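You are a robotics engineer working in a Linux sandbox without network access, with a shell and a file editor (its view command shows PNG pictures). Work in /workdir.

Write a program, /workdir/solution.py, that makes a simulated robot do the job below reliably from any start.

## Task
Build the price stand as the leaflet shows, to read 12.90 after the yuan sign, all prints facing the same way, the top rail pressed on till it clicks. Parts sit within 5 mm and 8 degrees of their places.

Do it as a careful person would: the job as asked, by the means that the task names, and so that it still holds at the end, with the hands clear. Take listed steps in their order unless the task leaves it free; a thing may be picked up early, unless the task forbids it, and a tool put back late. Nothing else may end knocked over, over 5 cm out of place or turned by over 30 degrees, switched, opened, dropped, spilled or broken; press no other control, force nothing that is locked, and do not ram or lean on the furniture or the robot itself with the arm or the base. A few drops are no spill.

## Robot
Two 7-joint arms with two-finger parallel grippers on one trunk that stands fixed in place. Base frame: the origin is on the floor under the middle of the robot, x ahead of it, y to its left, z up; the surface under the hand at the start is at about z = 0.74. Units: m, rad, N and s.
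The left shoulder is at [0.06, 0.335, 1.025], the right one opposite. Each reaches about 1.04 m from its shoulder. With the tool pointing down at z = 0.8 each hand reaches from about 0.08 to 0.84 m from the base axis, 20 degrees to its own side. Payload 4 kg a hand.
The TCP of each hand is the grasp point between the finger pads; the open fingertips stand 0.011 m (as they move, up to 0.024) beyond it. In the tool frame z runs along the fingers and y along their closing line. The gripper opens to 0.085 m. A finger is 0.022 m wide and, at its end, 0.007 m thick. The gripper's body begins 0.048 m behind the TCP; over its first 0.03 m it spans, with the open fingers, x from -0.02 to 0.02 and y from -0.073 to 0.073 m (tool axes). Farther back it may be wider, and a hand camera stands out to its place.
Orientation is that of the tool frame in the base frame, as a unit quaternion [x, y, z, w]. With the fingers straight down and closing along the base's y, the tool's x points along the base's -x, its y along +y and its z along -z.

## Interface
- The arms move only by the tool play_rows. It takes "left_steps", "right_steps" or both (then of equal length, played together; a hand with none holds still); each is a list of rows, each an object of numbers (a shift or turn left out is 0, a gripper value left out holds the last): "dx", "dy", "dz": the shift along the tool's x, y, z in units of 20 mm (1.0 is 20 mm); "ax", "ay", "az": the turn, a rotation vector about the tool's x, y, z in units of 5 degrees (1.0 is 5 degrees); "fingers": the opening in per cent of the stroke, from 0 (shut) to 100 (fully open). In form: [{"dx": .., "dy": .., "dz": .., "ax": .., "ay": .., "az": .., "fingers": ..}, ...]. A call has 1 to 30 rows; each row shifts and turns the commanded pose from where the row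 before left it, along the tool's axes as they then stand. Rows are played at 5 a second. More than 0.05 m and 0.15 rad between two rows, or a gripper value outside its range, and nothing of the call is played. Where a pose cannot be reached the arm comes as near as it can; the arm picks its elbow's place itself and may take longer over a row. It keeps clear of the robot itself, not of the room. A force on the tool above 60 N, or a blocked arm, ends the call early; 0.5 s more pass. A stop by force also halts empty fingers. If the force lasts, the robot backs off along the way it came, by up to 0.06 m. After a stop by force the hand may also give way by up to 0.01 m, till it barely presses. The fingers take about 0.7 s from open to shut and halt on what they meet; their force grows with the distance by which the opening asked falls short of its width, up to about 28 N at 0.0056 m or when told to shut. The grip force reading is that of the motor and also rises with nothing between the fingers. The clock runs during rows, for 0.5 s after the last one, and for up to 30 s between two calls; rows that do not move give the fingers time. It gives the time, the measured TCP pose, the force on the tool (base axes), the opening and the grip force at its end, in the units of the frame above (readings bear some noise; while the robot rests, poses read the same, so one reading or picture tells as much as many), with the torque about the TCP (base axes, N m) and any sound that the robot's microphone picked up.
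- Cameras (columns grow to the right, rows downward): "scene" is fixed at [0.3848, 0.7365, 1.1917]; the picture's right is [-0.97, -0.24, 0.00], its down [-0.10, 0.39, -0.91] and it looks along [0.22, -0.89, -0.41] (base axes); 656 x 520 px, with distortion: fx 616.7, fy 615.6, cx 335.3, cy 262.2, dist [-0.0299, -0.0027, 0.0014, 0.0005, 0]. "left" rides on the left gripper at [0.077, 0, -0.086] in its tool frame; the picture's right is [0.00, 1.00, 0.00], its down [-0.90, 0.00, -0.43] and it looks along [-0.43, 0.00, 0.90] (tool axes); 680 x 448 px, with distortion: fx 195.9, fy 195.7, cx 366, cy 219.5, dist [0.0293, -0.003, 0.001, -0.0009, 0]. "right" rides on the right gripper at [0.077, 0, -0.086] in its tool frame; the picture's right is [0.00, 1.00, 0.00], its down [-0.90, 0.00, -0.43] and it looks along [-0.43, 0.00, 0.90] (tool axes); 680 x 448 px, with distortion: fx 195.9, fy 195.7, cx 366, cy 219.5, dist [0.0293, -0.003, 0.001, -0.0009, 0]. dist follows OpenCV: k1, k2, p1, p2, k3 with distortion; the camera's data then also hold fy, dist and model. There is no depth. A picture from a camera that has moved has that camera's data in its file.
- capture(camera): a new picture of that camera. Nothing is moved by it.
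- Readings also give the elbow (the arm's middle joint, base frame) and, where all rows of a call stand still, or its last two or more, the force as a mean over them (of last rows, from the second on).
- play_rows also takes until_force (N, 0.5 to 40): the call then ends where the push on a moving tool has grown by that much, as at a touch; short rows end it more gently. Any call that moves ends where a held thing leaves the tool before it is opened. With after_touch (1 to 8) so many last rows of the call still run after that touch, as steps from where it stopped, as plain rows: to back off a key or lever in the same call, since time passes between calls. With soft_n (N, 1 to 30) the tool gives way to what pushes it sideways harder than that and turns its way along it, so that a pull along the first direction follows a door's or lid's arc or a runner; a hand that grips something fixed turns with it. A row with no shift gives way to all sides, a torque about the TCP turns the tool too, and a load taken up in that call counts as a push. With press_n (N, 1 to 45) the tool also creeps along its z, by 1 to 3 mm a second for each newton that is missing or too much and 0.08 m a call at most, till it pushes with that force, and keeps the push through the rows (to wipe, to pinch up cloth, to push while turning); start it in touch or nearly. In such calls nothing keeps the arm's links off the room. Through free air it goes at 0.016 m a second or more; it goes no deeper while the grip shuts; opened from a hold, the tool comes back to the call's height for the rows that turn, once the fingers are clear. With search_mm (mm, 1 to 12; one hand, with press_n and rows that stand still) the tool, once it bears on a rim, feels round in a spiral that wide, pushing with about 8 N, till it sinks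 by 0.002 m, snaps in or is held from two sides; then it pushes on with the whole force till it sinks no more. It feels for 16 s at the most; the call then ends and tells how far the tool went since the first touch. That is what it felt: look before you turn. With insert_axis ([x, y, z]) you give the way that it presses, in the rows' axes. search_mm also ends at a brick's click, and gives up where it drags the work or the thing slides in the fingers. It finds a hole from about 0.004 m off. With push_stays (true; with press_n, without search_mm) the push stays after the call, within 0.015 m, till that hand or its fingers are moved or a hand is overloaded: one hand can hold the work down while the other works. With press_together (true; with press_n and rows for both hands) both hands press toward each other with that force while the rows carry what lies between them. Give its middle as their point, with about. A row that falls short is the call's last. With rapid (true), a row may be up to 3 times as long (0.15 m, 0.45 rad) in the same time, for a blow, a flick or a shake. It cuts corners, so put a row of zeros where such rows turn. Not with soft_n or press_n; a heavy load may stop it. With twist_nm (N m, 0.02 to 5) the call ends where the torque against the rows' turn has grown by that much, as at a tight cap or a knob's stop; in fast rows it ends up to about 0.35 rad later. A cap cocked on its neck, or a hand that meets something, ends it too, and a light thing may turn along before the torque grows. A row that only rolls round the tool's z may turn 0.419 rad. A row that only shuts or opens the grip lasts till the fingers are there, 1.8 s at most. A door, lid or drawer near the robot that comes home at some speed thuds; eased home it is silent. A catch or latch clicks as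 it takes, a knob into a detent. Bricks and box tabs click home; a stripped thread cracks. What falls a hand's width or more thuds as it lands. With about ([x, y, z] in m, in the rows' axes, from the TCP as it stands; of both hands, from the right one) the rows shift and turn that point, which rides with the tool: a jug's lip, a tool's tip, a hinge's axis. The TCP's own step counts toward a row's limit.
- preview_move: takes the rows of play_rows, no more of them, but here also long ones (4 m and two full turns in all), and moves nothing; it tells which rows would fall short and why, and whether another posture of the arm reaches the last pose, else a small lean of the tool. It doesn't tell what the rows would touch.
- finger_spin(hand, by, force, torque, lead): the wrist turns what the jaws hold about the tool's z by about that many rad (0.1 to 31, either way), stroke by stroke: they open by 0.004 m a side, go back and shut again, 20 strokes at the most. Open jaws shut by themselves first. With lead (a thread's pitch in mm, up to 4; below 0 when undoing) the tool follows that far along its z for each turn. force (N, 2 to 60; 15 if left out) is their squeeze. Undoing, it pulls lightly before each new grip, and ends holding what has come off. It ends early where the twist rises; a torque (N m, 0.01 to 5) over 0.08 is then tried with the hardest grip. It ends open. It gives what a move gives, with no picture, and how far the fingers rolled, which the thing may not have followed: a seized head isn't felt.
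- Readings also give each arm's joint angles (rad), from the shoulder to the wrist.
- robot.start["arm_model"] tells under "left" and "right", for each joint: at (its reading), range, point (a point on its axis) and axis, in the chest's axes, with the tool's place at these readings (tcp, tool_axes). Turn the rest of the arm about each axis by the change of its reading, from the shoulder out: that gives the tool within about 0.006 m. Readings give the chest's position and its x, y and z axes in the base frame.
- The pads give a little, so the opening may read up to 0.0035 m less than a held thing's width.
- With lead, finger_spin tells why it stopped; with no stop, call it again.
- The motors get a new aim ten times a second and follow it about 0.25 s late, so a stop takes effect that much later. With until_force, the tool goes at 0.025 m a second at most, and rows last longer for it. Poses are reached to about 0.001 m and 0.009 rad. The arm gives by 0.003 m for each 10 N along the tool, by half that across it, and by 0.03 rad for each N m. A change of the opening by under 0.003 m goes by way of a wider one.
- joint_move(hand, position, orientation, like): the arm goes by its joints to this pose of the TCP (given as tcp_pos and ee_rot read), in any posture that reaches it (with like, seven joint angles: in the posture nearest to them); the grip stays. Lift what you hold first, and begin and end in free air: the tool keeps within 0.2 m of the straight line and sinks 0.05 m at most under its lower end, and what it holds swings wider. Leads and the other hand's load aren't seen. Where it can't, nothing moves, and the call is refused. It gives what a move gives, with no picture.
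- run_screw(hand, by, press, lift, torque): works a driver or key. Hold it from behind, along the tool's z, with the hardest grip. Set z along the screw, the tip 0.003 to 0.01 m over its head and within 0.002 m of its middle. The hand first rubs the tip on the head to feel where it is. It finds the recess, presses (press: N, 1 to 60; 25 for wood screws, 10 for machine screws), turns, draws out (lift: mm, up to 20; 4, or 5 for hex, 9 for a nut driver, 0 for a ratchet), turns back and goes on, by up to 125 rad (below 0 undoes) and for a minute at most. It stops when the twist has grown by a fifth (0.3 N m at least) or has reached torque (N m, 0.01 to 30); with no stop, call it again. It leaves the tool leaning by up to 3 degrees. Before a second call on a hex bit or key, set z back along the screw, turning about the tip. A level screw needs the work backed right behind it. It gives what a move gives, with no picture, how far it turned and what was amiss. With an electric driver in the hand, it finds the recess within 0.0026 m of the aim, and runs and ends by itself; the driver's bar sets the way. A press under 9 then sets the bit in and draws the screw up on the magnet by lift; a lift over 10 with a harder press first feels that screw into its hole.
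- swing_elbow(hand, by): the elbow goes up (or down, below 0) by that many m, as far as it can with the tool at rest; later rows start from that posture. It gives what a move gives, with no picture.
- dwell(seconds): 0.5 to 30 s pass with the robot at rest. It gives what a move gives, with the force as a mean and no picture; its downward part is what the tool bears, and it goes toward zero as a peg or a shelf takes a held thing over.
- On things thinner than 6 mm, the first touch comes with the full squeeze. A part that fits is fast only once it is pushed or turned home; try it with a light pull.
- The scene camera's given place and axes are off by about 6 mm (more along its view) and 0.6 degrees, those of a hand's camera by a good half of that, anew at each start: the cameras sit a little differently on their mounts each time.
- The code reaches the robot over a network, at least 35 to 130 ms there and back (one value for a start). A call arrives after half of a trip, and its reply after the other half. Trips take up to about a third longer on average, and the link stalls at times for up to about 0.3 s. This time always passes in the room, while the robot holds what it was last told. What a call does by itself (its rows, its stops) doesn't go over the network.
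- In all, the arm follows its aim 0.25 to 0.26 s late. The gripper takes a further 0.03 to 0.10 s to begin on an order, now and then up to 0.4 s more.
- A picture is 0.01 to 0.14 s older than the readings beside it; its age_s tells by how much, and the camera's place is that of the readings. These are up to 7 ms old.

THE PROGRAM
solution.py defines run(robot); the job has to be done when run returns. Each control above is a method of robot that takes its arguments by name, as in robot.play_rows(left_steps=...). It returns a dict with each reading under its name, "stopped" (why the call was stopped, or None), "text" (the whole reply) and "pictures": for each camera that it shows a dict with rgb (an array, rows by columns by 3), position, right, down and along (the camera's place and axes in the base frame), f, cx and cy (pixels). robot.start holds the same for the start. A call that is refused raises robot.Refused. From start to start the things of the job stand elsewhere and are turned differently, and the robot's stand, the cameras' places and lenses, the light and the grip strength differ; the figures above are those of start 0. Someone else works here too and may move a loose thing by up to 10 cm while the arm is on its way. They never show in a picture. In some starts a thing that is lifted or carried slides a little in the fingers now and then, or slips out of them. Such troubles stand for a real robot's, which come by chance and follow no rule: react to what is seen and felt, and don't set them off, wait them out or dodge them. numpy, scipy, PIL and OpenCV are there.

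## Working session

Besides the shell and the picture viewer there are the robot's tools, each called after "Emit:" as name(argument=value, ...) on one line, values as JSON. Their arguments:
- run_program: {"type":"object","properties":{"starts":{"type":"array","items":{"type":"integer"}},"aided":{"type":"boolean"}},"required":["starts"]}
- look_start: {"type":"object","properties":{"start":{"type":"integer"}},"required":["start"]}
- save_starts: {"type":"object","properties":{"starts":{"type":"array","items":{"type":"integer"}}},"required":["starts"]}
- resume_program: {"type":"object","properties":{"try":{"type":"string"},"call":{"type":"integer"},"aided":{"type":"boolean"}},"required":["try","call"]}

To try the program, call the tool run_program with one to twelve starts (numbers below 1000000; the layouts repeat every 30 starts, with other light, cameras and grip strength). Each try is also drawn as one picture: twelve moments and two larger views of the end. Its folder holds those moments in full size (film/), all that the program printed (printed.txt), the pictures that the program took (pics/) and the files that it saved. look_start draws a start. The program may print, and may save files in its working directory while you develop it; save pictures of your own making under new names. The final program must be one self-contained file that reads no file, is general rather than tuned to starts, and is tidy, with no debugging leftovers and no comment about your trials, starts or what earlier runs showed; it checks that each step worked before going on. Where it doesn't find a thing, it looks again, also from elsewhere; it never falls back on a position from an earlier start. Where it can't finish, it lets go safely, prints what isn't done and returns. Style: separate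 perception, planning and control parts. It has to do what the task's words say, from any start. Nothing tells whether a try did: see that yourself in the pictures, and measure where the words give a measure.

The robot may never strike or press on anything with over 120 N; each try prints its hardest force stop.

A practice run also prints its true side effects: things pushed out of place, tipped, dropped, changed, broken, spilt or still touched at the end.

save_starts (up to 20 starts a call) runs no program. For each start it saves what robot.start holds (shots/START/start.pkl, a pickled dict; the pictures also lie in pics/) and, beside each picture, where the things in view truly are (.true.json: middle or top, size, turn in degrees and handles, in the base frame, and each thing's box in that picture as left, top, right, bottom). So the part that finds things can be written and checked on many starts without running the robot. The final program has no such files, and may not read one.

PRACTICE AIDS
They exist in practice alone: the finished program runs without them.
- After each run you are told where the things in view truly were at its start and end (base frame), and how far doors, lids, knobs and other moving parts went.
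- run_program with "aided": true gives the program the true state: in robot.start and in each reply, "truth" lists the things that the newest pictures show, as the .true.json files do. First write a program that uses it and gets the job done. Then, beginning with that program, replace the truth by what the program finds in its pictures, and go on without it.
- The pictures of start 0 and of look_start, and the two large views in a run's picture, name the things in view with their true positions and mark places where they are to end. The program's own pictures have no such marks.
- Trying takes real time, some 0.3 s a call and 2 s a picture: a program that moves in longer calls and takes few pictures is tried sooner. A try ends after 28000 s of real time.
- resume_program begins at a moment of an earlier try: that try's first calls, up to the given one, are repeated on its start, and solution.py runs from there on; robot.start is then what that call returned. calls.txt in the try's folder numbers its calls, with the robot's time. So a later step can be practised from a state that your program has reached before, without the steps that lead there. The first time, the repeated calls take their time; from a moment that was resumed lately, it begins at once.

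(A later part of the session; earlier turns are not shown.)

```bash
cd /workdir && wc -l src/* && cat src/1_geometry* src/2_parts*
```

```text
  210 src/1_geometry.py
  299 src/2_parts.py
  600 src/3_perception.py
  426 src/4_planning.py
  239 src/5_control.py
  345 src/6_job.py
 2119 total
"""Builds the price stand: foot, name plate, pole, cassette, five tiles, top rail, star.

The file has five parts: geometry, a description of the parts and the hands, perception,
planning and control. The job itself, which ties them together, comes last.
"""

import itertools
from contextlib import suppress
from dataclasses import dataclass, replace
from functools import cached_property, lru_cache

import cv2
import numpy as np
from scipy.optimize import linear_sum_assignment
from scipy.spatial.transform import Rotation

# ======================================================================================
# Geometry
# ======================================================================================

MM = 1e-3
EYE = np.eye(4)
X, Y, Z = np.eye(3)
inv = np.linalg.inv
norm = np.linalg.norm


def frame(rotation=np.eye(3), origin=(0, 0, 0)):
    pose = np.eye(4)
    pose[:3, :3], pose[:3, 3] = rotation, origin
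    return pose


def shift(x=0.0, y=0.0, z=0.0):
    return frame(origin=(x, y, z))


def turn(axis, degrees):
    return frame(Rotation.from_euler(axis, degrees, degrees=True).as_matrix())


def twist(step):
    """The pose that a shift (3 numbers) and a rotation vector (3 more) stand for."""
    return frame(Rotation.from_rotvec(step[3:]).as_matrix(), step[:3])


def untwist(pose):
    return np.r_[pose[:3, 3], Rotation.from_matrix(pose[:3, :3]).as_rotvec()]


def about(point, pose):
    """The same motion as pose, but round a point instead of the origin."""
    return shift(*point) @ pose @ shift(*-np.asarray(point))


def carry(pose, points):
    return np.asarray(points) @ pose[:3, :3].T + pose[:3, 3]


def gap(a, b):
    """Distance (m) and angle (degrees) between two poses."""
    step = untwist(inv(a) @ b)
    return norm(step[:3]), np.degrees(norm(step[3:]))


def heading(vector):
    return np.degrees(np.arctan2(vector[1], vector[0]))


def compass(degrees):
    return np.array([np.cos(np.radians(degrees)), np.sin(np.radians(degrees)), 0.0])


def wrap(degrees):
    return (degrees + 180) % 360 - 180


def unit(vector):
    return vector / (np.sqrt(dot(vector, vector))[..., None] + 1e-12)


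def dot(a, b):
    return np.einsum("...i,...i", a, b)


def spread(rows, count):
    """At most count of the rows, evenly picked."""
    return rows[np.linspace(0, len(rows) - 1, min(count, len(rows))).astype(int)]


def pointing_down(point, yaw, pitch=0.0):
    """A tool pose whose camera heads along yaw and whose fingers lean that way by pitch."""
    return shift(*point) @ turn("z", yaw) @ turn("y", 180 - pitch)


def nearest_rotation(axes):
    left, _, right = np.linalg.svd(np.transpose(axes))
    return left @ right


class Chain:
    """An arm's joints, after the robot's own description of them."""

    ELBOW, WRIST = 3, 5

    def __init__(self, model, chest):
        self.zero, self.limits = np.array(model["at"]), np.array(model["range"]).T
        self.axes = unit(np.array(model["axis"]) @ chest[:3, :3].T)
        self.points = carry(chest, model["point"])
        self.tool = chest @ frame(nearest_rotation(model["tool_axes"]), model["tcp"])

    def forward(self, angles):
        """The tool's pose, and the places and the axes of the joints."""
        turns = Rotation.from_rotvec(self.axes * (angles - self.zero)[:, None]).as_matrix()
        pose, joints = EYE, []
        for point, axis, turned in zip(self.points, self.axes, turns):
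            joints.append((carry(pose, point), pose[:3, :3] @ axis))
            pose = pose @ frame(turned, point - turned @ point)
        return pose @ self.tool, *np.swapaxes(joints, 0, 1)

    def trace(self, angles, poses):
        """Yields the joints' angles and places as the tool follows a row of poses with the
        least motion of the joints."""
        for goal in poses:
            tool, places, axes = self.forward(angles)
            slope = np.c_[np.cross(axes, tool[:3, 3] - places), axes]
            way = np.r_[(goal - tool)[:3, 3], np.cross(tool[:3, :3].T, goal[:3, :3].T).sum(0) / 2]
            angles = angles + slope @ np.linalg.solve(slope.T @ slope + 1e-5 * np.eye(6), way)
            yield angles, places


def prism(corners, y0, y1):
    """The 8 corners (m) of a convex quadrilateral in x and z (mm), drawn out along y."""
    return np.array([[x, y, z] for y in (y0, y1) for x, z in corners]) * MM


def box(x0, x1, y0, y1, z0, z1):
    return prism([(x0, z0), (x1, z0), (x1, z1), (x0, z1)], y0, y1)


def first_hit(planes, origin, rays):
    """For each ray, the multiple of it at which it first enters one of some convex solids."""
    slope = planes[..., :3] @ rays.T + 1e-12
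    steps = -(planes[..., :3] @ origin + planes[..., 3])[..., None] / slope
    enter = np.where(slope < 0, steps, -np.inf).max(1)
    leave = np.where(slope > 0, steps, np.inf).min(1)
    return np.where((enter < leave) & (enter > 0), enter, np.inf).min(0)


class Body:
    """A rigid shape made of convex solids, with points along its outer edges."""

    FACES = np.array(
        [(0, 1, 2, 3), (4, 5, 6, 7), (0, 1, 5, 4), (1, 2, 6, 5), (2, 3, 7, 6), (3, 0, 4, 7)]
    )

    def __init__(self, solids, spacing=2.5 * MM):
        self.corners = np.array(solids)
        a, b, c, _ = self.corners[:, self.FACES].transpose(2, 0, 1, 3)
        normals = unit(np.cross(b - a, c - a) / MM**2)
        normals *= np.sign(dot(normals, a - self.corners.mean(1, keepdims=True)))[..., None]
        self.planes = np.concatenate([normals, -dot(normals, a)[..., None]], axis=2)
        self.low, self.high = self.corners.min((0, 1)), self.corners.max((0, 1))
        self.middle, self.radius = (self.low + self.high) / 2, norm(self.high - self.low) / 2
        self._sample_edges(normals, spacing)

    def _sample_edges(self, normals, spacing):
        """Sets points on the edges, the edges' directions and their two faces' normals."""
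        rows = []
        for i, j in itertools.combinations(range(6), 2):
            shared = np.intersect1d(self.FACES[i], self.FACES[j])
            for corners, faces in zip(self.corners, normals) if len(shared) else ():
                a, b = corners[shared]
                count = int(np.ceil(norm(b - a) / spacing))
                for share in (np.arange(count) + 0.5) / count:
                    rows.append((a + share * (b - a), unit(b - a), faces[i], faces[j]))
        points, _, one, two = np.array(rows).transpose(1, 0, 2)
        outer = np.ones(len(points), bool)
        for way in (one - two, two - one, one + two):
            outer &= self.distance(points + 0.1 * MM * way) > 0
        self.points, self.along, self.one, self.two = np.array(rows)[outer].transpose(1, 0, 2)

    def distance(self, points):
        """How far points are from the body at least; below zero inside it."""
        return (self.planes[..., :3] @ points.T + self.planes[..., 3:]).max(1).min(0)

    @cached_property
    def lattices(self):
        """For each solid, points along its edges and diagonals."""
        i, j = np.triu_indices(8, 1)
        a, b = self.corners[:, i], self.corners[:, j]
        return np.concatenate([self.corners, (2 * a + b) / 3, (a + 2 * b) / 3], axis=1)

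    def planes_at(self, pose):
        return self.planes @ inv(pose)


def clearance(a, pose_a, b, pose_b, enough=0.04):
    """The gap between two bodies, as far as it is less than enough."""
    least = enough
    for one, two, relative in ((a, b, inv(pose_b) @ pose_a), (b, a, inv(pose_a) @ pose_b)):
        if norm(carry(relative, one.middle) - two.middle) > one.radius + two.radius + enough:
            break
        points = carry(relative, one.points)
        points = points[((points > two.low - enough) & (points < two.high + enough)).all(1)]
        if len(points):
            least = min(least, two.distance(points).min())
    return least


# ======================================================================================
# The parts and the hands
#
# A part's axes: x to the reader's right, y to the back, z up; the origin is under its middle.
# ======================================================================================

TABLE = 0.74
RACK = TABLE + 6 * MM
STROKE = 85 * MM
SIDE = {"left": 1, "right": -1}
MOUNT = shift(0.077, 0, -0.086) @ turn("y", -25.47) @ turn("z", 90)


def finger_reach(opening):
    """How far the fingertips stand beyond the TCP."""
    return (11 + 13.3 * np.sqrt(max(0.0, 1 - (opening / STROKE) ** 2))) * MM


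def hand_body(opening):
    return _hand_body(round(opening / MM))


@lru_cache(None)
def _hand_body(opening):
    half, tip = opening / 2, finger_reach(opening * MM) / MM
    solids = [
        box(-38, 38, -38, 38, -140, -62),
        box(40, 100, -25, 25, -125, -70),
        box(-60, -38, -15, 15, -150, -100),
        box(-48, 80, -48, 48, -200, -140),
        box(-48, 48, -48, 48, -330, -200),
    ]
    finger = [
        (11, half, half + 7.5, tip - 12, tip),
        (11, half, half + 14, tip - 38, tip - 12),
        (20, half, half + 30, tip - 58, tip - 36),
        (20, min(half, 15), half + 45, tip - 75, tip - 50),
        (20, 15, 64 + half / 4, -100, tip - 75),
    ]
    for (x, y0, y1, z0, z1), side in itertools.product(finger, (1, -1)):
        solids.append(box(-x, x, side * y0, side * y1, z0, z1))
    return Body(solids, spacing=6 * MM)


@dataclass(frozen=True, eq=False)
class Grip:
    pose: np.ndarray  # of the tool, in the part's axes
    width: float
    cost: float


def grips(tips, toward, closing, width, lean=0, cost=0.0):
    """The two grips with the fingertips at a point of the part (mm), which differ in the
    camera's side. The fingers point toward a direction, leant round the closing axis."""
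    z = Rotation.from_rotvec(closing * np.radians(lean)).apply(toward)
    back = shift(z=-finger_reach(width * MM))
    poses = [frame(np.c_[np.cross(y, z), y, z], np.array(tips) * MM) for y in (closing, -closing)]
    return [Grip(pose @ back, width * MM, cost) for pose in poses]


def edge_grips(x, z, thickness, closing, width):
    """Grips on two edges of a flat part, from its front and from its back."""
    tips = [(way, (x, way * (thickness / 2 - 0.7), z)) for way in (1, -1)]
    return [grip for way, point in tips for grip in grips(point, way * Y, closing, width)]


class Print:
    """Pen strokes (mm) on a face, whose normal is the -y of its pose."""

    def __init__(self, face, area, strokes, pen, look, contrast):
        x0, x1, z0, z1 = area
        step = pen / 3
        grid = np.mgrid[x0:x1:step, z0:z1:step].reshape(2, -1).T
        away = np.full(len(grid), np.inf)
        for stroke in map(np.array, strokes):
            for a, b in zip(stroke, stroke[1:]):
                share = np.clip((grid - a) @ (b - a) / dot(b - a, b - a), 0, 1)
                away = np.minimum(away, norm(grid - a - share[:, None] * (b - a), axis=1))
        self.ink = contrast * np.clip(1.25 - 1.5 * away / pen, 0, 1)
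        self.points = carry(face, np.insert(grid, 1, 0, axis=1) * MM)
        self.normal, self.look = -face[:3, 1], look


def arc(x, z, wide, high, start=0, end=360):
    angles = np.radians(np.linspace(start, end, 13))
    return list(zip(x + wide * np.cos(angles), z + high * np.sin(angles)))


FIGURES = {
    "yuan": [[(-7.5, 12), (0, -1), (7.5, 12)], [(0, -1), (0, -11)]]
    + [[(-6.5, z), (6.5, z)] for z in (-1.2, -6.8)],
    "0": [arc(0, 0, 6.5, 11)],
    "1": [[(-6, 7), (1.2, 11.5), (1.2, -10.7)], [(-6, -10.7), (7.5, -10.7)]],
    "2": [arc(-3, 5.5, 6.2, 5.5, 165, -35) + [(-9.5, -10.7), (4.5, -10.7)], [(11, -13), (13, -13)]],
    "5": [[(6, 11), (-5.3, 11), (-6, 1)], arc(0, -4, 6.8, 7, 140, -160)],
    "7": [[(-6.5, 11), (7, 11), (0, -1), (-2.5, -11.5)]],
    "9": [arc(0, 4, 6.5, 7), arc(0, 0, 6.8, 11, 20, -145)],
}


def tile_prints(figure):
    """The large figure on a tile's front and the small one on its back."""
    large = FIGURES[figure]
    small = [np.array(stroke) * 0.33 for stroke in large]
    front = shift(0, -2.5 * MM, 31.5 * MM)
    back = shift(0, 2.5 * MM, 31 * MM) @ turn("z", 180)
    return (
        Print(front, (-14, 14.5, -14, 15), large, 4.0, "light", -0.6),
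        Print(back, (-13, 13, -14, 14), small, 2.4, "light", -0.2),
    )


def cassette_body():
    solids = [
        box(-12.5, 12.5, -12.5, 12.5, 0, 29),
        box(-98.3, 98.3, -6.3, 7, 29, 36.5),
        box(-98.3, 98.3, 3.3, 7, 36.5, 78.5),
        box(-108.4, -98.3, -6.3, 6.3, 29, 99),
        box(98.3, 108.4, -6.3, 6.3, 29, 99),
    ]
    for x in (-60, -20, 20, 60):
        solids.append(box(x - 5, x + 5, -6.3, -3.3, 36.5, 78.5))
        solids.append(box(x - 1.5, x + 1.5, -3.3, 3.3, 36.5, 78.5))
    return Body(solids)


def star_body():
    def rim(step, share):
        angle = step * np.pi / 14
        return share * 50 * np.cos(angle), 46 + share * 31 * np.sin(angle)

    points = [[(0, 46), rim(k - 1, 0.82), rim(k, 1), rim(k + 1, 0.82)] for k in range(0, 28, 2)]
    return Body([prism(point, -2, 2) for point in points] + [box(-15, 15, -2, 2, 0, 27)])


@dataclass(frozen=True, eq=False)
class Kind:
    body: Body
    look: str
    grips: list
    prints: tuple = ()
    twins: tuple = (EYE,)  # turns that leave the part the same
    floors: tuple = (RACK,)  # on which it may stand at first
    bevel: float = 0.5 * MM
    depth: float = 0.0  # how far it goes into its seat
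    push: float = 5.0  # the force that seats it


def turned_over(body):
    """A body as it is, and turned by half round each of its axes."""
    middle = body.middle * Z
    return (EYE, *(about(middle, turn(axis, 180)) for axis in "zyx"))


FACE_UP = turn("x", -90)
POLE_BODY = Body([box(-8, 8, -8, 8, 0, 85)])

FOOT = Kind(
    body=Body(
        [
            box(-90, 90, -60, 60, 0, 18),
            box(-14, 14, -2, 26, 18, 52),
            box(-66, 66, -48.5, -35.5, 18, 26),
        ]
    ),
    look="dark",
    grips=[
        grip
        for closing, lean in itertools.product((X, Y), (0, 15, -15, 30, -30))
        for grip in grips((0, 12, 23 + abs(lean) / 6), -Z, closing, 28, lean, abs(lean) / 30)
    ],
    prints=(
        Print(
            shift(z=24 * MM) @ FACE_UP,
            (-55, 55, -54, 54),
            [[(-60, -42), (60, -42)]],
            pen=10,
            look="dark",
            contrast=0.15,
        ),
    ),
    floors=(TABLE,),
    bevel=2.7 * MM,
)
PLATE = Kind(
    body=Body([box(-60, 60, -2, 2, 0, 36)]),
    look="light",
    grips=grips((0, 0, 15), -Z, Y, 4) + edge_grips(42, 18, 4, Z, 36) + edge_grips(-42, 18, 4, Z, 36),
    prints=(Print(shift(y=-2 * MM), (-54, 54, 10, 28), [[(-47, 18), (-24, 18)]], 16, "red", 0.3),),
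    depth=8 * MM,
)
POLE = Kind(
    body=POLE_BODY,
    look="light",
    grips=grips((0, 0, 50), -Z, Y, 16) + grips((0, -1, 58), -Z, X, 16, lean=45, cost=1),
    twins=tuple(
        end @ turn("z", angle) for end in turned_over(POLE_BODY)[::2] for angle in (0, 90, 180, 270)
    ),
    depth=34 * MM,
    push=10.0,
)
CASSETTE = Kind(
    body=cassette_body(),
    look="red",
    grips=grips((0, 5.2, 46), -Z, Y, 3.7)
    + grips((0, -9, 42), -Z, X, 50, lean=15, cost=1)
    + grips((0, -8, 45), -Z, X, 50, lean=25, cost=1.5)
    + grips((0, 1.5, 52), Y, X, 50)
    + edge_grips(0, 15, 18, X, 25),
    prints=(
        Print(
            shift(y=-5 * MM),
            (-90, 90, 42, 74),
            [[(x, 36), (x, 80)] for x in (-60, -20, 20, 60)],
            pen=10,
            look="light",
            contrast=0.1,
        ),
    ),
    floors=(RACK + MM,),
    depth=28.5 * MM,
    push=10.0,
)
RAIL = Kind(
    body=Body([box(-112, 112, -10, 10, 0, 11.5), box(-19, 19, -5.5, 5.5, 11.5, 24)]),
    look="red",
    grips=grips((0, 0, 2), -Z, Y, 20)
    + grips((0, 1, 17), -Z, X, 38, lean=25, cost=1)
    + grips((0, 1, 20), -Z, X, 38, lean=45, cost=1.5)
    + grips((42, 9, 5.7), Y, Z, 11.5),
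    twins=(EYE, turn("z", 180)),
    floors=(TABLE, RACK),
    depth=7.5 * MM,
    push=15.0,
)
STAR = Kind(
    body=star_body(),
    look="vivid",
    grips=grips((0, 0, 44), -Z, Y, 4) + edge_grips(0, 8, 4, X, 30),
    prints=(Print(shift(y=-2 * MM), (-48, 49, 12, 76), [arc(0, 46, 31, 19)], 12, "red", 0.6),),
    depth=12 * MM,
)
TILE = Kind(
    body=Body([box(-18, 18, -2.5, 2.5, 0, 62)]),
    look="yellow",
    grips=grips((0, 0, 45), -Z, Y, 5)
    + grips((-2, 0, 48), -Z, Y, 5, lean=20, cost=0.5)
    + grips((2, 0, 48), -Z, Y, 5, lean=-20, cost=0.5)
    + edge_grips(0, 31, 5, X, 36),
    depth=42 * MM,
)

PRICE = ("yuan", "1", "2", "9", "0")
TILES = {f"tile {figure}": replace(TILE, prints=tile_prints(figure)) for figure in FIGURES}
KINDS = {"foot": FOOT, "name plate": PLATE, "pole": POLE, "cassette": CASSETTE}
KINDS |= {"top rail": RAIL, "star": STAR, **TILES}

# The leaflet's steps: each part, the part that takes it, and its seat in that part's axes.
SEATS = {
    "name plate": ("foot", shift(0, -42 * MM, 18 * MM)),
    "pole": ("foot", shift(0, 12 * MM, 18 * MM)),
    "cassette": ("pole", shift(z=56.5 * MM)),
    **{
        f"tile {figure}": ("cassette", shift(40 * MM * slot, 0, 36.5 * MM))
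        for slot, figure in enumerate(PRICE, -2)
    },
    "top rail": ("cassette", shift(z=91.5 * MM)),
    "star": ("top rail", shift(z=12 * MM)),
}

# The holders in which parts stand on the racks, in the part's axes.
HOLDERS = {
    "name plate": Body([box(-64, 64, -6, 6, 0, 9)]),
    "pole": Body([box(-12, 12, -12, 12, 0, 26)]),
    "star": Body([box(-19, 19, -6, 6, 0, 13)]),
    **dict.fromkeys(TILES, Body([box(-22, 22, -6.5, 6.5, 0, 13)])),
}


def leaflet_body(right, left):
    """The leaning leaflet, in axes whose y runs along its lower edge."""
    return Body([box(15 * k - 10, 200, right, left, -5, 30 * (k + 1)) for k in range(11)], 10 * MM)


def bench_fixtures(cassette, tiles):
    """The racks and what else stands round them, from where the cassette and tiles stand."""
    bench = shift(*cassette[:2, 3], TABLE)
    places = np.array([carry(inv(bench), tile[:3, 3]) for tile in tiles]) / MM
    (near, right, _), (far, left, _) = places.min(0), places.max(0)
    shapes = {
        "left rack": [box(-216, 31, -114, 111, -5, 6)],
        "right rack": [box(near - 27, far + 28, right - 46, left + 33, -5, 6)],
        "peg": [box(-8, 8, -8, 8, 0, 34)],
        "neighbours": [box(-200, 400, 180, 700, -5, 6), box(-190, 400, 195, 700, 0, 100)],
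        "wall": [box(-700, 500, -1000, -835, -5, 900)],
    }
    return {name: (Body(solids, spacing=10 * MM), bench) for name, solids in shapes.items()}
```

```bash
cd /workdir && cat src/3_perception*
```

```text
# ======================================================================================
# Perception
#
# A part is first found roughly by its colour in several views. Its outline is then fitted
# to the edges in the pictures, and its print tells which way round it is.
# ======================================================================================

HUES = {"red": (0, 1), "yellow": (1, 2), "vivid": (0, 2)}  # the stronger and weaker channel
ALIKE = {"red": ("red", "vivid"), "yellow": ("yellow", "vivid"), "vivid": tuple(HUES)}
RESTS = (EYE, FACE_UP, turn("y", 90))
FLOORS = (TABLE, RACK, TABLE + 18 * MM)  # on which a part may come to lie
TABLE_AREA = (0.22, 0.95, -0.55, 0.45)
SURE = 0.35  # the support from which a fit is believed


def slack(x, y, z, round_x, round_y, round_z):
    """How unsure a pose is along (mm) and round (degrees) its own axes."""
    return np.r_[np.array([x, y, z]) * MM, np.radians([round_x, round_y, round_z])]


STANDING = slack(10, 10, 0.5, 1, 0.3, 5)
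LOOSE = slack(10, 10, 10, 10, 10, 10)
ERROR_SLACK = {"arm": slack(1.5, 1.5, 1, 0.01, 0.01, 0.1), "camera": slack(3, 3, 3, 0.4, 0.4, 0.4)}


def level(rgb, look):
    """A measure that grows evenly with the share of a pixel that has the look."""
    if look in HUES:
        return 0.45 * rgb[..., HUES[look][0]] - rgb[..., HUES[look][1]]
    return np.minimum(rgb[..., 0], rgb[..., 1] + 0.1) if look == "light" else -rgb.mean(-1)


def strength(rgb, look):
    """The same measure, freed from how well the spot is lit."""
    if look in HUES:
        strong, weak = (rgb[..., channel] for channel in HUES[look])
        return 3 * (strong - weak) / (strong + weak + 0.15)
    return 2 * np.log(abs(level(rgb, look)) + 0.3) * (1 if look == "light" else -1)


def sample(image, pixels):
    """The image's values at an array of pixel places with two leading axes."""
    return cv2.remap(image, pixels.astype(np.float32), None, cv2.INTER_LINEAR)


@dataclass
class Hand:
    side: str
    chain: Chain
    angles: np.ndarray = None
    pose: np.ndarray = None
    opening: float = 0.0
    load: str = None
    grip: Grip = None
    first_grip: Grip = None  # as it was when the fingers shut


class Scene:
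    """What is known: where the parts and hands are, and what else stands on the table."""

    def __init__(self):
        self.poses = {}
        self.lost = {}  # the last poses of parts that have to be found again
        self.leads = {}  # how clearly it was seen which way round a part is
        self.seated = []
        self.fixtures = {}
        self.hands = {}
        self.errors = {(side, what): EYE for side in SIDE for what in ("arm", "camera")}

    @property
    def floor(self):
        """The height under which there may be things that aren't known."""
        return TABLE if len(self.poses) == len(KINDS) else TABLE + 0.1

    def body(self, name):
        return KINDS[name].body, self.poses[name]

    def middle(self, name):
        return carry(self.poses[name], KINDS[name].body.middle)

    def is_oriented(self, name):
        return self.leads.get(name, np.inf) > 1

    def bodies(self, but=(), changed=None):
        """The body, pose and look of the parts and fixtures."""
        poses = self.poses | (changed or {})
        parts = [(KINDS[n].body, pose, KINDS[n].look) for n, pose in poses.items() if n not in but]
        fixed = [(*f, "light" if n == "leaflet" else None) for n, f in self.fixtures.items() if n not in but]
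        return parts + fixed

    def seat(self, name):
        """Where a part is to end."""
        taker, place = SEATS[name]
        return self.poses[taker] @ place

    def move(self, name, pose):
        """Sets a part's pose; what is seated on it goes along."""
        before = self.lost.pop(name) if name in self.lost else self.poses[name]
        for other in self.seated:
            if other in SEATS and SEATS[other][0] == name and other in self.poses:
                self.move(other, pose @ inv(before) @ self.poses[other])
        self.poses[name] = pose

    def forget(self, name):
        """Notes that a part is no longer where it was."""
        if name in self.poses:
            self.lost[name] = self.poses.pop(name)


class View:
    """One picture of a hand's camera, with the hands as they stood."""

    def __init__(self, side, picture, hands, scene):
        self.side, self.scene = side, scene
        self.readings = hands
        self.focal = float(picture["f"]), float(picture.get("fy", picture["f"]))
        self.centre = float(picture["cx"]), float(picture["cy"])
        self.dist = [float(value) for value in picture.get("dist", np.zeros(5))]
        self.size = picture["rgb"].shape[1::-1]
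        rgb = picture["rgb"].astype(np.float32)
        self.rgb = rgb / self._table_colour(rgb)
        self._evidence = {}

    @staticmethod
    def _table_colour(rgb):
        pixels = rgb[: len(rgb) // 2 : 3, ::3].reshape(-1, 3)
        pale = pixels[np.ptp(pixels, axis=1) < 0.3 * pixels.max(1)]
        return np.percentile(pale if len(pale) else pixels, 80, axis=0).astype(np.float32) + 1

    @property
    def hands(self):
        errors = self.scene.errors
        return [(body, errors[s, "arm"] @ pose, "dark") for s, (body, pose) in self.readings.items()]

    @property
    def pose(self):
        errors, tool = self.scene.errors, self.readings[self.side][1]
        return errors[self.side, "arm"] @ tool @ MOUNT @ errors[self.side, "camera"]

    def project(self, points, border=2):
        """The pixels of points, their depths, and whether they are in the picture."""
        pose = self.pose
        local = pose[:3, :3].T @ points.reshape(-1, 3).T - (pose[:3, 3] @ pose[:3, :3])[:, None]
        x, y, depth = local.astype(np.float32).reshape(3, *points.shape[:-1])
        x, y = x / np.maximum(depth, MM), y / np.maximum(depth, MM)
        (k1, k2, p1, p2, _), (width, height) = self.dist, self.size
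        r2 = np.minimum(x * x + y * y, 6)
        gain = 1 + r2 * (k1 + r2 * k2) + 2 * p1 * y + 2 * p2 * x
        u = (x * gain + p2 * r2) * self.focal[0] + self.centre[0]
        v = (y * gain + p1 * r2) * self.focal[1] + self.centre[1]
        inside = (u > border) & (v > border) & (u < width - border) & (v < height - border)
        return np.stack([u, v], -1), depth, inside & (depth > 0.01) & (r2 < 6)

    def evidence(self, look):
        """For each pixel, how surely (0 to 1) it has the look."""
        if look not in self._evidence:
            if look == "light":
                value = level(self.rgb, look)
                ground = cv2.morphologyEx(value, cv2.MORPH_OPEN, np.ones((61, 61), np.uint8))
                value = (value / np.maximum(ground, 0.95) - 1.05) / 0.15
            elif look == "dark":
                value = (0.62 - self.rgb.max(-1)) / 0.14
            else:
                value = (strength(self.rgb, look) - 0.35) / 0.4
            value = np.clip(value, 0, 1)
            if look in ("yellow", "vivid"):
                value = cv2.morphologyEx(value, cv2.MORPH_CLOSE, np.ones((5, 5), np.uint8))
            self._evidence[look] = cv2.GaussianBlur(cv2.dilate(value, None), (0, 0), 1)
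        return self._evidence[look]

    def screen(self, look, bodies):
        """For each pixel, the depth behind which known things hide or mimic the look."""
        limit = np.full(self.size[::-1], 9.0, np.float32)
        patches = []
        for body, pose, own_look in bodies + self.hands:
            lens_outside = (body.planes_at(pose) @ self.pose[:, 3] > 0).any(1)
            for lattice in carry(pose, body.lattices[lens_outside]) if own_look else ():
                pixels, depth, inside = self.project(lattice, border=-150)
                if inside.sum() > 2:
                    mimic = own_look in ALIKE.get(look, (look,))
                    patches.append((0.0 if mimic else float(depth[inside].max()), pixels[inside]))
        for depth, pixels in sorted(patches, key=lambda patch: -patch[0]):
            cv2.fillConvexPoly(limit, cv2.convexHull(pixels.round().astype(np.int32)), depth)
        return cv2.erode(limit, np.ones((5, 5), np.uint8))


class ColourField:
    """How well the views agree that something with a look is at a point."""

    def __init__(self, look, views, bodies):
        self.layers = [(view, view.evidence(look), view.screen(look, bodies)) for view in views]

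    def __call__(self, points):
        total = seen = 0.0
        for view, evidence, screen in self.layers:
            pixels, depth, inside = view.project(points)
            inside &= depth < sample(screen, pixels)
            total, seen = total + inside * sample(evidence, pixels), seen + inside
        return total / np.maximum(seen + 0.1, 1.6)


def probes(kind, rest, rng, count=56):
    """A part laid on the origin, points that then show its look, and points in free air."""
    body = kind.body
    corners = carry(rest, body.corners.reshape(-1, 3))
    low, high = corners.min(0), corners.max(0)
    laid = shift(*-(low + high)[:2] / 2, -low[2]) @ rest
    half = (high - low) / 2 + [14 * MM, 14 * MM, 0]
    points = rng.uniform(-half * [1, 1, 0], half * [1, 1, 2], (10000, 3))
    if kind.look == "light":
        points[:, 2] = (high - low)[2] - 0.5 * MM
    away = body.distance(carry(inv(laid), points))
    beside = np.isinf(first_hit(body.planes_at(laid), 10 * Z, points - 10 * Z))
    air = beside & (away > 4 * MM) & (away < 14 * MM)
    return laid, points[away < 0][:count], points[air][:count]


def search(kind, views, bodies, area, count, fallen=False):
    """The likeliest rough poses of a part within an area (x0, x1, y0, y1)."""
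    rng = np.random.default_rng(0)
    field = ColourField(kind.look, views, bodies)
    found = []
    for rest in RESTS if fallen else RESTS[:1]:
        laid, solid, air = probes(kind, rest, rng)
        points = np.r_[solid, air]

        def rate(states):
            turns = Rotation.from_euler("xyz", states[:, 3:]).as_matrix()
            values = field(points @ turns.transpose(0, 2, 1) + states[:, None, :3])
            inside, outside = np.hsplit(values, [len(solid)])
            return (inside**2).mean(1) - (outside**6).mean(1) - 0.3 * norm(states[:, 3:5], axis=1)

        states = seed_states(field, solid, area, FLOORS if fallen else kind.floors, rng)
        size = norm(solid[:, :2], axis=1).max()
        steps = slack(10, 10, 3 * fallen, 8 * fallen, 8 * fallen, 0.55 / max(size, 0.02))
        states, scores = climb(rate, states, steps, size, 3 * count + 12, rng)
        for state, score in zip(states, scores):
            pose = frame(Rotation.from_euler("xyz", state[3:]).as_matrix(), state[:3])
            found.append((score, pose @ laid))
    found.sort(key=lambda pair: -pair[0])
    poses = np.array([pose for score, pose in found if score > 0.1]).reshape(-1, 4, 4)
    return list(poses[apart(footprints(kind.body, poses), 0.015, count)])


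def footprints(body, poses):
    """For poses of a body, numbers that are alike where it fills about the same room."""
    axes = poses[:, :3, :3] * (body.high - body.low) / 2
    extents = axes @ axes.transpose(0, 2, 1) / body.radius / 2
    return np.c_[(poses @ shift(*body.middle))[:, :3, 3], extents.reshape(-1, 9)]


def seed_states(field, solid, area, floors, rng, tries=60000, count=2000):
    """Random places and headings that put some point of the part on its colour."""
    anchors = solid[rng.integers(len(solid), size=tries)]
    spots = np.c_[rng.uniform(area[::2], area[1::2], (tries, 2)), rng.choice(floors, tries)]
    values = field((spots + anchors * Z).reshape(-1, 100, 3)).ravel() ** 4 + 1e-9
    picks = rng.choice(tries, count, p=values / values.sum())
    angles = np.c_[np.zeros((count, 2)), rng.uniform(-np.pi, np.pi, count)]
    places = spots[picks] - Rotation.from_rotvec(angles).apply(anchors[picks] * (X + Y))
    return np.c_[places, angles]


def climb(rate, states, steps, size, count, rng, brood=24):
    """Improves the best few states that lie apart by ever smaller random steps."""
    states = states[np.argsort(-rate(states))]
    turns = size / 3 * np.c_[np.cos(2 * states[:, 5]), np.sin(2 * states[:, 5])]
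    states = states[apart(np.c_[states[:, :2], turns], 0.015, count)]
    for scale in np.geomspace(1, 0.12, 12):
        moves = rng.normal(size=(len(states), brood, 6)) * steps * scale
        moves[:, 0] = 0
        trials = states[:, None] + moves
        trials[..., 2] = np.maximum(trials[..., 2], TABLE)
        scores = rate(trials.reshape(-1, 6)).reshape(len(states), brood)
        states = trials[np.arange(len(states)), scores.argmax(1)]
    return states, scores.max(1)


def apart(points, distance, count):
    """The numbers of the first points that keep a distance from each other."""
    free, kept = np.ones(len(points), bool), []
    while free.any() and len(kept) < count:
        kept.append(free.argmax())
        free &= norm(points - points[kept[-1]], axis=1) > distance
    return kept


def outline(view, kind, pose, others):
    """Visible edge points of a part, their directions, their outward normals, and whether
    the part is sure to have more of its look there than what lies beside it."""
    body, eye, axes = kind.body, view.pose[:3, 3], pose[:3, :3].T
    points, along = carry(pose, body.points), body.along @ axes
    one, two = body.one @ axes, body.two @ axes
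    shown = [dot(face, points - eye) < 0 for face in (one, two)]
    top = [seen & (face[:, 2] > 0.7) for seen, face in zip(shown, (one, two))]
    bright = (top[0] != top[1]) & (kind.look == "light")
    outward = np.where(np.where(bright, top[0], shown[0])[:, None], two, one)
    out = unit(np.cross(along, points - eye))
    out *= np.sign(dot(out, outward))[:, None]
    points = points + kind.bevel * (out - one - two) * (shown[0] != shown[1])[:, None]
    keep = np.flatnonzero(((shown[0] != shown[1]) | bright) & view.project(points)[2])
    if len(keep):
        sight = points[keep] - eye
        step = out[keep] * norm(sight, axis=1, keepdims=True) / view.focal[0]
        planes, beside = body.planes_at(pose), sight + kind.bevel * out[keep]
        hits = [first_hit(planes, eye, beside + k * step) for k in (0.5, 2.5)]
        clear = np.isinf(hits).all(0) | bright[keep]
        for planes, look in in_the_way(others + view.hands, eye, sight):
            limit = np.inf if look in ALIKE.get(kind.look, (kind.look,)) else 1.0
            clear &= first_hit(planes, eye, sight - 1.5 * step) >= 1.0
            clear &= first_hit(planes, eye, sight + 2.5 * step) >= limit
        keep = keep[clear]
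    return points[keep], along[keep], out[keep], bright[keep] | (kind.look != "light")


def in_the_way(bodies, eye, sight):
    """The planes and the look of those bodies near which some line of sight passes."""
    middles = np.array([pose[:3, :3] @ body.middle + pose[:3, 3] for body, pose, _ in bodies]) - eye
    misses = dot(middles, middles) - np.maximum(middles @ unit(sight).T, 0).max(1) ** 2
    near = [entry for entry, miss in zip(bodies, misses) if miss < (entry[0].radius + 5 * MM) ** 2]
    return [(body.planes_at(pose), look) for body, pose, look in near]


def match_edges(view, kind, pose, others, reach):
    """Looks for the outline's edges within reach pixels. Gives the points, their normals in
    pixels per metre, the offsets in pixels (nan where there is no edge) and their weights."""
    points, along, out, sure = outline(view, kind, pose, others)
    pixels, _, inside = view.project(points, border=reach + 4)
    if not inside.any():
        return np.empty((0, 3)), np.empty((0, 3)), np.empty(0), np.empty(0)
    points, along, out, sure, pixels = (a[inside] for a in (points, along, out, sure, pixels))
    tangent, across = ((view.project(points + 3e-4 * a)[0] - pixels) / 3e-4 for a in (along, out))
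    weights = np.minimum(norm(tangent, axis=1) * 2.5 * MM / 3, 1)
    tangent = unit(tangent)
    normal = tangent[:, ::-1] * [1, -1]
    normal *= np.sign(dot(normal, across))[:, None]
    steps = np.arange(-reach - 2.5, reach + 2.6, 0.5)
    line = pixels[:, None] + steps[:, None] * normal[:, None]
    rgb = sum(sample(view.rgb, line + k * tangent[:, None]) for k in (-0.7, 0, 0.7)) / 3
    values = strength(rgb, kind.look)
    drops, places = values[:, 3:-7] - values[:, 7:-3], steps[5:-5]
    rated = np.where(sure[:, None], drops, abs(drops)) * np.exp(-0.35 * (places / reach) ** 2)
    drop = drops[np.arange(len(drops)), rated.argmax(1)]
    peak = offsets = places[rated.argmax(1)]
    slopes = np.maximum(-np.diff(level(rgb, kind.look)) * np.sign(drop)[:, None], 0) + 1e-6
    for _ in range(3):
        window = slopes * np.exp(-0.5 * ((steps[1:] - 0.25 - offsets[:, None]) / 1.2) ** 2)
        offsets = window @ (steps[1:] - 0.25) / window.sum(1)
    least = 0.2 if kind.look in HUES else 0.08
    good = (np.where(sure, drop, abs(drop)) > least) & (abs(offsets - peak) < 1.3)
    return points, out * dot(normal, across)[:, None], np.where(good, offsets, np.nan), weights


def leverage(pose, points, normals):
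    """How the offsets change as a pose shifts and turns in its own axes."""
    local = normals @ pose[:3, :3]
    return np.c_[local, np.cross(carry(inv(pose), points), local)]


def fit(scene, views, guesses, reaches, calibrate=False):
    """Fits parts, given as name: (pose, slack), to the views; with calibrate, the cameras'
    mounts too. Gives the parts' poses."""
    unknown = dict(guesses)
    if calibrate:
        unknown |= {key: (EYE, ERROR_SLACK[key[1]]) for key in scene.errors}
    now = {name: scene.errors.get(name, pose) for name, (pose, _) in unknown.items()}
    block = {name: slice(6 * k, 6 * k + 6) for k, name in enumerate(unknown)}
    prior = np.concatenate([loose for _, loose in unknown.values()]) ** -2
    for reach in reaches:
        poses, rows = {name: now[name] for name in guesses}, []
        for name, view in itertools.product(guesses, views):
            others = scene.bodies(but=[name], changed=poses)
            points, normals, offsets, weights = match_edges(view, KINDS[name], now[name], others, reach)
            slope = np.zeros((len(points), len(prior)))
            slope[:, block[name]] = leverage(now[name], points, normals)
            if calibrate:
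                slope[:, block[view.side, "arm"]] = -leverage(EYE, points, normals)
                slope[:, block[view.side, "camera"]] = -leverage(view.pose, points, normals)
            rows.append(np.c_[slope, offsets, weights][np.isfinite(offsets)])
        rows = np.concatenate(rows)
        slope, offsets, weights = rows[:, :-2], rows[:, -2], rows[:, -1]
        drift = np.concatenate([untwist(inv(unknown[name][0]) @ now[name]) for name in unknown])
        step = np.zeros(len(prior))
        for scale in (0.6, 0.3, 0.2, 0.2):
            trust = slope.T * weights / (1 + ((offsets - slope @ step) / (scale * reach)) ** 2)
            step = np.linalg.solve(trust @ slope + np.diag(prior), trust @ offsets - prior * drift)
        now = {name: now[name] @ twist(step[block[name]]) for name in unknown}
        scene.errors |= {key: now[key] for key in scene.errors if calibrate}
    return {name: now[name] for name in guesses}


def support(scene, views, name, pose, coarse=1):
    """The share of a part's visible outline that lies on edges in the views."""
    hit, total, others = 0.0, 8.0, scene.bodies(but=[name])
    for view in views:
        _, _, offsets, weights = match_edges(view, KINDS[name], pose, others, 2 * coarse)
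        hit += weights @ np.exp(-0.5 * np.nan_to_num(offsets / (0.7 * coarse), nan=9) ** 2)
        total += weights.sum()
    return hit / total


def is_there(scene, views, name, pose):
    """Whether enough of a part's outline is seen; the sides of light parts show faintly."""
    return support(scene, views, name, pose) > (0.44 if KINDS[name].look == "light" else 0.55)


def print_match(scene, views, kind, pose, but):
    """How much better a part's prints explain the views than blank faces would; each
    well-seen view adds about 1 if they are there and about -1 if not."""
    total = 0.0
    for view, mark in itertools.product(views, kind.prints):
        points, eye = carry(pose, mark.points), view.pose[:3, 3]
        facing = -dot(unit(points.mean(0) - eye), pose[:3, :3] @ mark.normal)
        pixels, _, seen = view.project(points)
        if facing < 0.2 or not seen.any():
            continue
        for planes, _ in in_the_way(scene.bodies(but=[but]) + view.hands, eye, points - eye):
            seen &= first_hit(planes, eye, points - eye) > 1
        if seen.mean() > 0.4:
            values = strength(sample(view.rgb, pixels[None, seen])[0], mark.look)
            ink = mark.ink[seen] - mark.ink[seen].mean()
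            if ink.std() > 0.3 * mark.ink.std() and ink @ values > 0:
                likeness = np.corrcoef(ink, values)[0, 1]
                depth = min(ink @ values / (ink @ ink), 1)
                total += 3 * facing * seen.mean() * likeness**2 * depth
            total -= 0.4 * facing * seen.mean()
    return total


def ranked_fits(scene, views, name, guesses, loose, coarse=1):
    """The poses to which some guesses lead, each with its support, the best first."""
    reaches = coarse * np.array([6, 4, 2.5, 2])
    poses = [fit(scene, views, {name: (guess, loose)}, reaches)[name] for guess in guesses]
    rated = [(pose, support(scene, views, name, pose, coarse)) for pose in poses]
    return sorted(rated, key=lambda pair: -pair[1])


def best_fit(scene, views, name, guesses, loose):
    return next(iter(ranked_fits(scene, views, name, guesses, loose)), (None, 0.0))


def locate(scene, views, name, guesses, area):
    """Where a part may be, however it lies, each pose with its support; the best first."""
    may_lie = name != "foot"
    found = search(KINDS[name], views, scene.bodies(), area, 4, may_lie)
    loose = LOOSE if may_lie else resting_slack(name, EYE)
    return ranked_fits(scene, views, name, guesses + found, loose)


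def right_way_round(scene, views, name, pose, before=None, upright=False):
    """Of a pose and its half turns, the one that the outline and the print speak for, and
    its lead over the next. The foot is more likely to be turned as it was before."""
    kind, rated = KINDS[name], []
    for flip in turned_over(kind.body)[: 2 if upright or name == "foot" else 4]:
        if not any(np.allclose(flip, seen @ twin) for _, _, seen in rated for twin in kind.twins):
            turned, share = best_fit(scene, views, name, [pose @ flip], resting_slack(name, pose))
            score = 10 * share + print_match(scene, views, kind, turned, name)
            score += name == "foot" and before is not None and gap(before, turned)[1] < 60
            rated.append((score, turned, flip))
    rated.sort(key=lambda entry: -entry[0])
    return rated[0][1], rated[0][0] - rated[1][0] if len(rated) > 1 else np.inf


def is_upright(pose):
    return pose[2, 2] > 0.99


def resting_slack(name, pose):
    if name == "foot":
        return slack(10, 10, 0.5, 0.05, 0.05, 5)
    if name == "top rail" and is_upright(pose):
        return slack(10, 10, 2, 1, 1, 5)
    return STANDING if is_upright(pose) else slack(3, 3, 3, 3, 3, 3)


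def read_tiles(scene, views):
    """Renames and turns the tiles after the figures on them. Gives the names of those for
    which another reading is nearly as good."""
    names, flips = list(TILES), turned_over(TILE.body)[:2]
    poses = np.array([scene.poses[name] @ flips for name in names])
    scores = np.zeros((len(names), len(names), 2))
    for row, column, flip in np.ndindex(scores.shape):
        kind, pose = TILES[names[column]], poses[row, flip]
        scores[row, column, flip] = print_match(scene, views, kind, pose, names[row])
    rows, columns = linear_sum_assignment(-scores.max(2))
    chosen = scores[rows, columns]
    scene.poses |= zip([names[column] for column in columns], poses[rows, chosen.argmax(1)])
    losses = chosen.max(1)[:, None] - scores.max(2)[:, columns]
    leads = np.minimum(np.ptp(chosen, axis=1), (losses + losses.T + np.eye(len(names))).min(1))
    return [names[column] for column in columns[leads < 0.25]]


def take_stock(scene, views):
    """Finds all the parts in views of the whole table, and the cameras' errors with them.
    Gives the names of those that aren't surely found."""
    scene.poses, scene.fixtures = {}, {}
    groups = (["foot"], ["cassette"], list(TILES), ["star"], ["top rail"], ["name plate"], ["pole"])
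    for names in groups:
        name, rough = names[0], "cassette" not in scene.poses
        kind, loose = KINDS[name], resting_slack(name, EYE)
        found = search(kind, views, scene.bodies(), stock_area(scene, name), len(names) + 5)
        rated = ranked_fits(scene, views, name, found, loose, 2 if rough else 1)
        poses = np.array([pose for pose, _ in rated]).reshape(-1, 4, 4)
        scene.poses |= zip(names, poses[apart(poses[:, :3, 3], 0.03, len(names))])
        if names[-1] not in scene.poses:
            return [name for name in KINDS if name not in scene.poses]
        if rough or name in TILES:
            _refit_all(scene, views, (8, 5, 3) if rough else (3, 2))
        if name not in TILES:
            turned = right_way_round(scene, views, name, scene.poses[name], upright=True)
            scene.poses[name], scene.leads[name] = turned
        _add_fixtures(scene)
        if name == "top rail":
            scene.fixtures["leaflet"] = find_leaflet(scene, views)
    _refit_all(scene, views, (3, 2))
    unsure = read_tiles(scene, views)
    _add_fixtures(scene)
    return unsure + [name for name in KINDS if not is_there(scene, views, name, scene.poses[name])]


def find_leaflet(scene, views):
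    """The leaflet's body and pose, from where the views agree on its coloured drawings."""
    field, bench = ColourField("vivid", views, scene.bodies()), scene.fixtures["wall"][1]
    along, up = np.mgrid[-0.42:0.42:0.008, 0.02:0.24:0.008]
    points = np.stack([0.45 * up, along, 0.89 * up], -1)
    places = itertools.product(np.arange(-0.04, 0.2, 0.008), range(-12, 13, 4))
    poses = [bench @ shift(x, -0.25) @ turn("z", yaw) for x, yaw in places]
    amounts = np.array([(field(carry(pose, points)) ** 4).sum(1).cumsum() for pose in poses])
    best = amounts[:, -1].argmax()
    ends = np.interp(np.array([0.03, 0.97]) * amounts[best, -1], amounts[best], along[:, 0])
    return leaflet_body(*ends / MM + [-30, 85]), poses[best]


def stock_area(scene, name):
    """Where a part is to be looked for at first."""
    if name in TILES:
        x, y, _ = scene.poses["cassette"][:3, 3]
        return TABLE_AREA[0], x + 0.05, TABLE_AREA[2], y - 0.15
    if name in HOLDERS:
        rack, pose = scene.fixtures["right rack" if name == "star" else "left rack"]
        return np.sort(carry(pose, [rack.low, rack.high])[:, :2].T).ravel()
    return TABLE_AREA


def stood(name, pose):
    """A pose set level and at the height at which the part stands at first."""
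    if len(KINDS[name].floors) > 1:
        return pose
    return shift(*pose[:2, 3], KINDS[name].floors[0]) @ turn("z", heading(pose[:3, 0]))


def _add_fixtures(scene):
    if TILES.keys() <= scene.poses.keys():
        scene.fixtures |= bench_fixtures(scene.poses["cassette"], [scene.poses[n] for n in TILES])
    for name in HOLDERS.keys() & scene.poses.keys():
        scene.fixtures[f"holder of {name}"] = HOLDERS[name], scene.poses[name]


def _refit_all(scene, views, reaches):
    """Fits all the parts found so far, and the cameras."""
    _add_fixtures(scene)
    guesses = {n: (stood(n, pose), resting_slack(n, EYE)) for n, pose in scene.poses.items()}
    scene.poses |= fit(scene, views, guesses, reaches, calibrate=True)


def measure_load(scene, views, hand):
    """Finds how a held part now sits between the fingers. Gives the fit's support."""
    axes = abs(hand.grip.pose[:3, :3])
    loose = (slack(2, 0.3, 3, 0.5, 1.5, 0.7).reshape(2, 3) @ axes.T).ravel()
    down = -hand.pose[2, :3] * [1, 0, 1]
    first, last = inv(hand.first_grip.pose), inv(hand.grip.pose)
    slips = [shift(*down * depth * MM) @ first for depth in (0, 6, 12, 19, -6)]
    swings = [about(15 * MM * Z, turn("y", a)) @ last for a in (0, -30, -18, -8, 8, 18, 30)]
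    best = None, 0.0
    for guesses in (slips, swings):
        found = best_fit(scene, views, hand.load, hand.pose @ np.array(guesses), loose)
        best = found if found[1] > best[1] + 0.04 else best
        if best[1] > 0.6:
            break
    if best[1] > SURE:
        scene.poses[hand.load] = best[0]
        hand.grip = replace(hand.grip, pose=inv(best[0]) @ hand.pose)
    return best[1]


def nearest_seat(scene, name):
    """A part's seat, turned as near to the part's own turn as its shape allows."""
    seats = [scene.seat(name) @ twin for twin in KINDS[name].twins]
    return min(seats, key=lambda seat: gap(seat, scene.poses[name])[1])


def seating(scene, name):
    """Whether a part is "home" in its seat, stands "high" in it, or is "out" of it."""
    seat, pose = nearest_seat(scene, name), scene.poses[name]
    bottom = carry(inv(seat) @ scene.seat(name), np.zeros(3))
    error = carry(pose, bottom) - carry(seat, bottom)
    if norm(error[:2]) > 4 * MM or gap(seat, pose)[1] > 8 or error[2] < -4 * MM:
        return "out"
    return "home" if error[2] < 2.8 * MM else "high" if error[2] < KINDS[name].depth - 3 * MM else "out"
```

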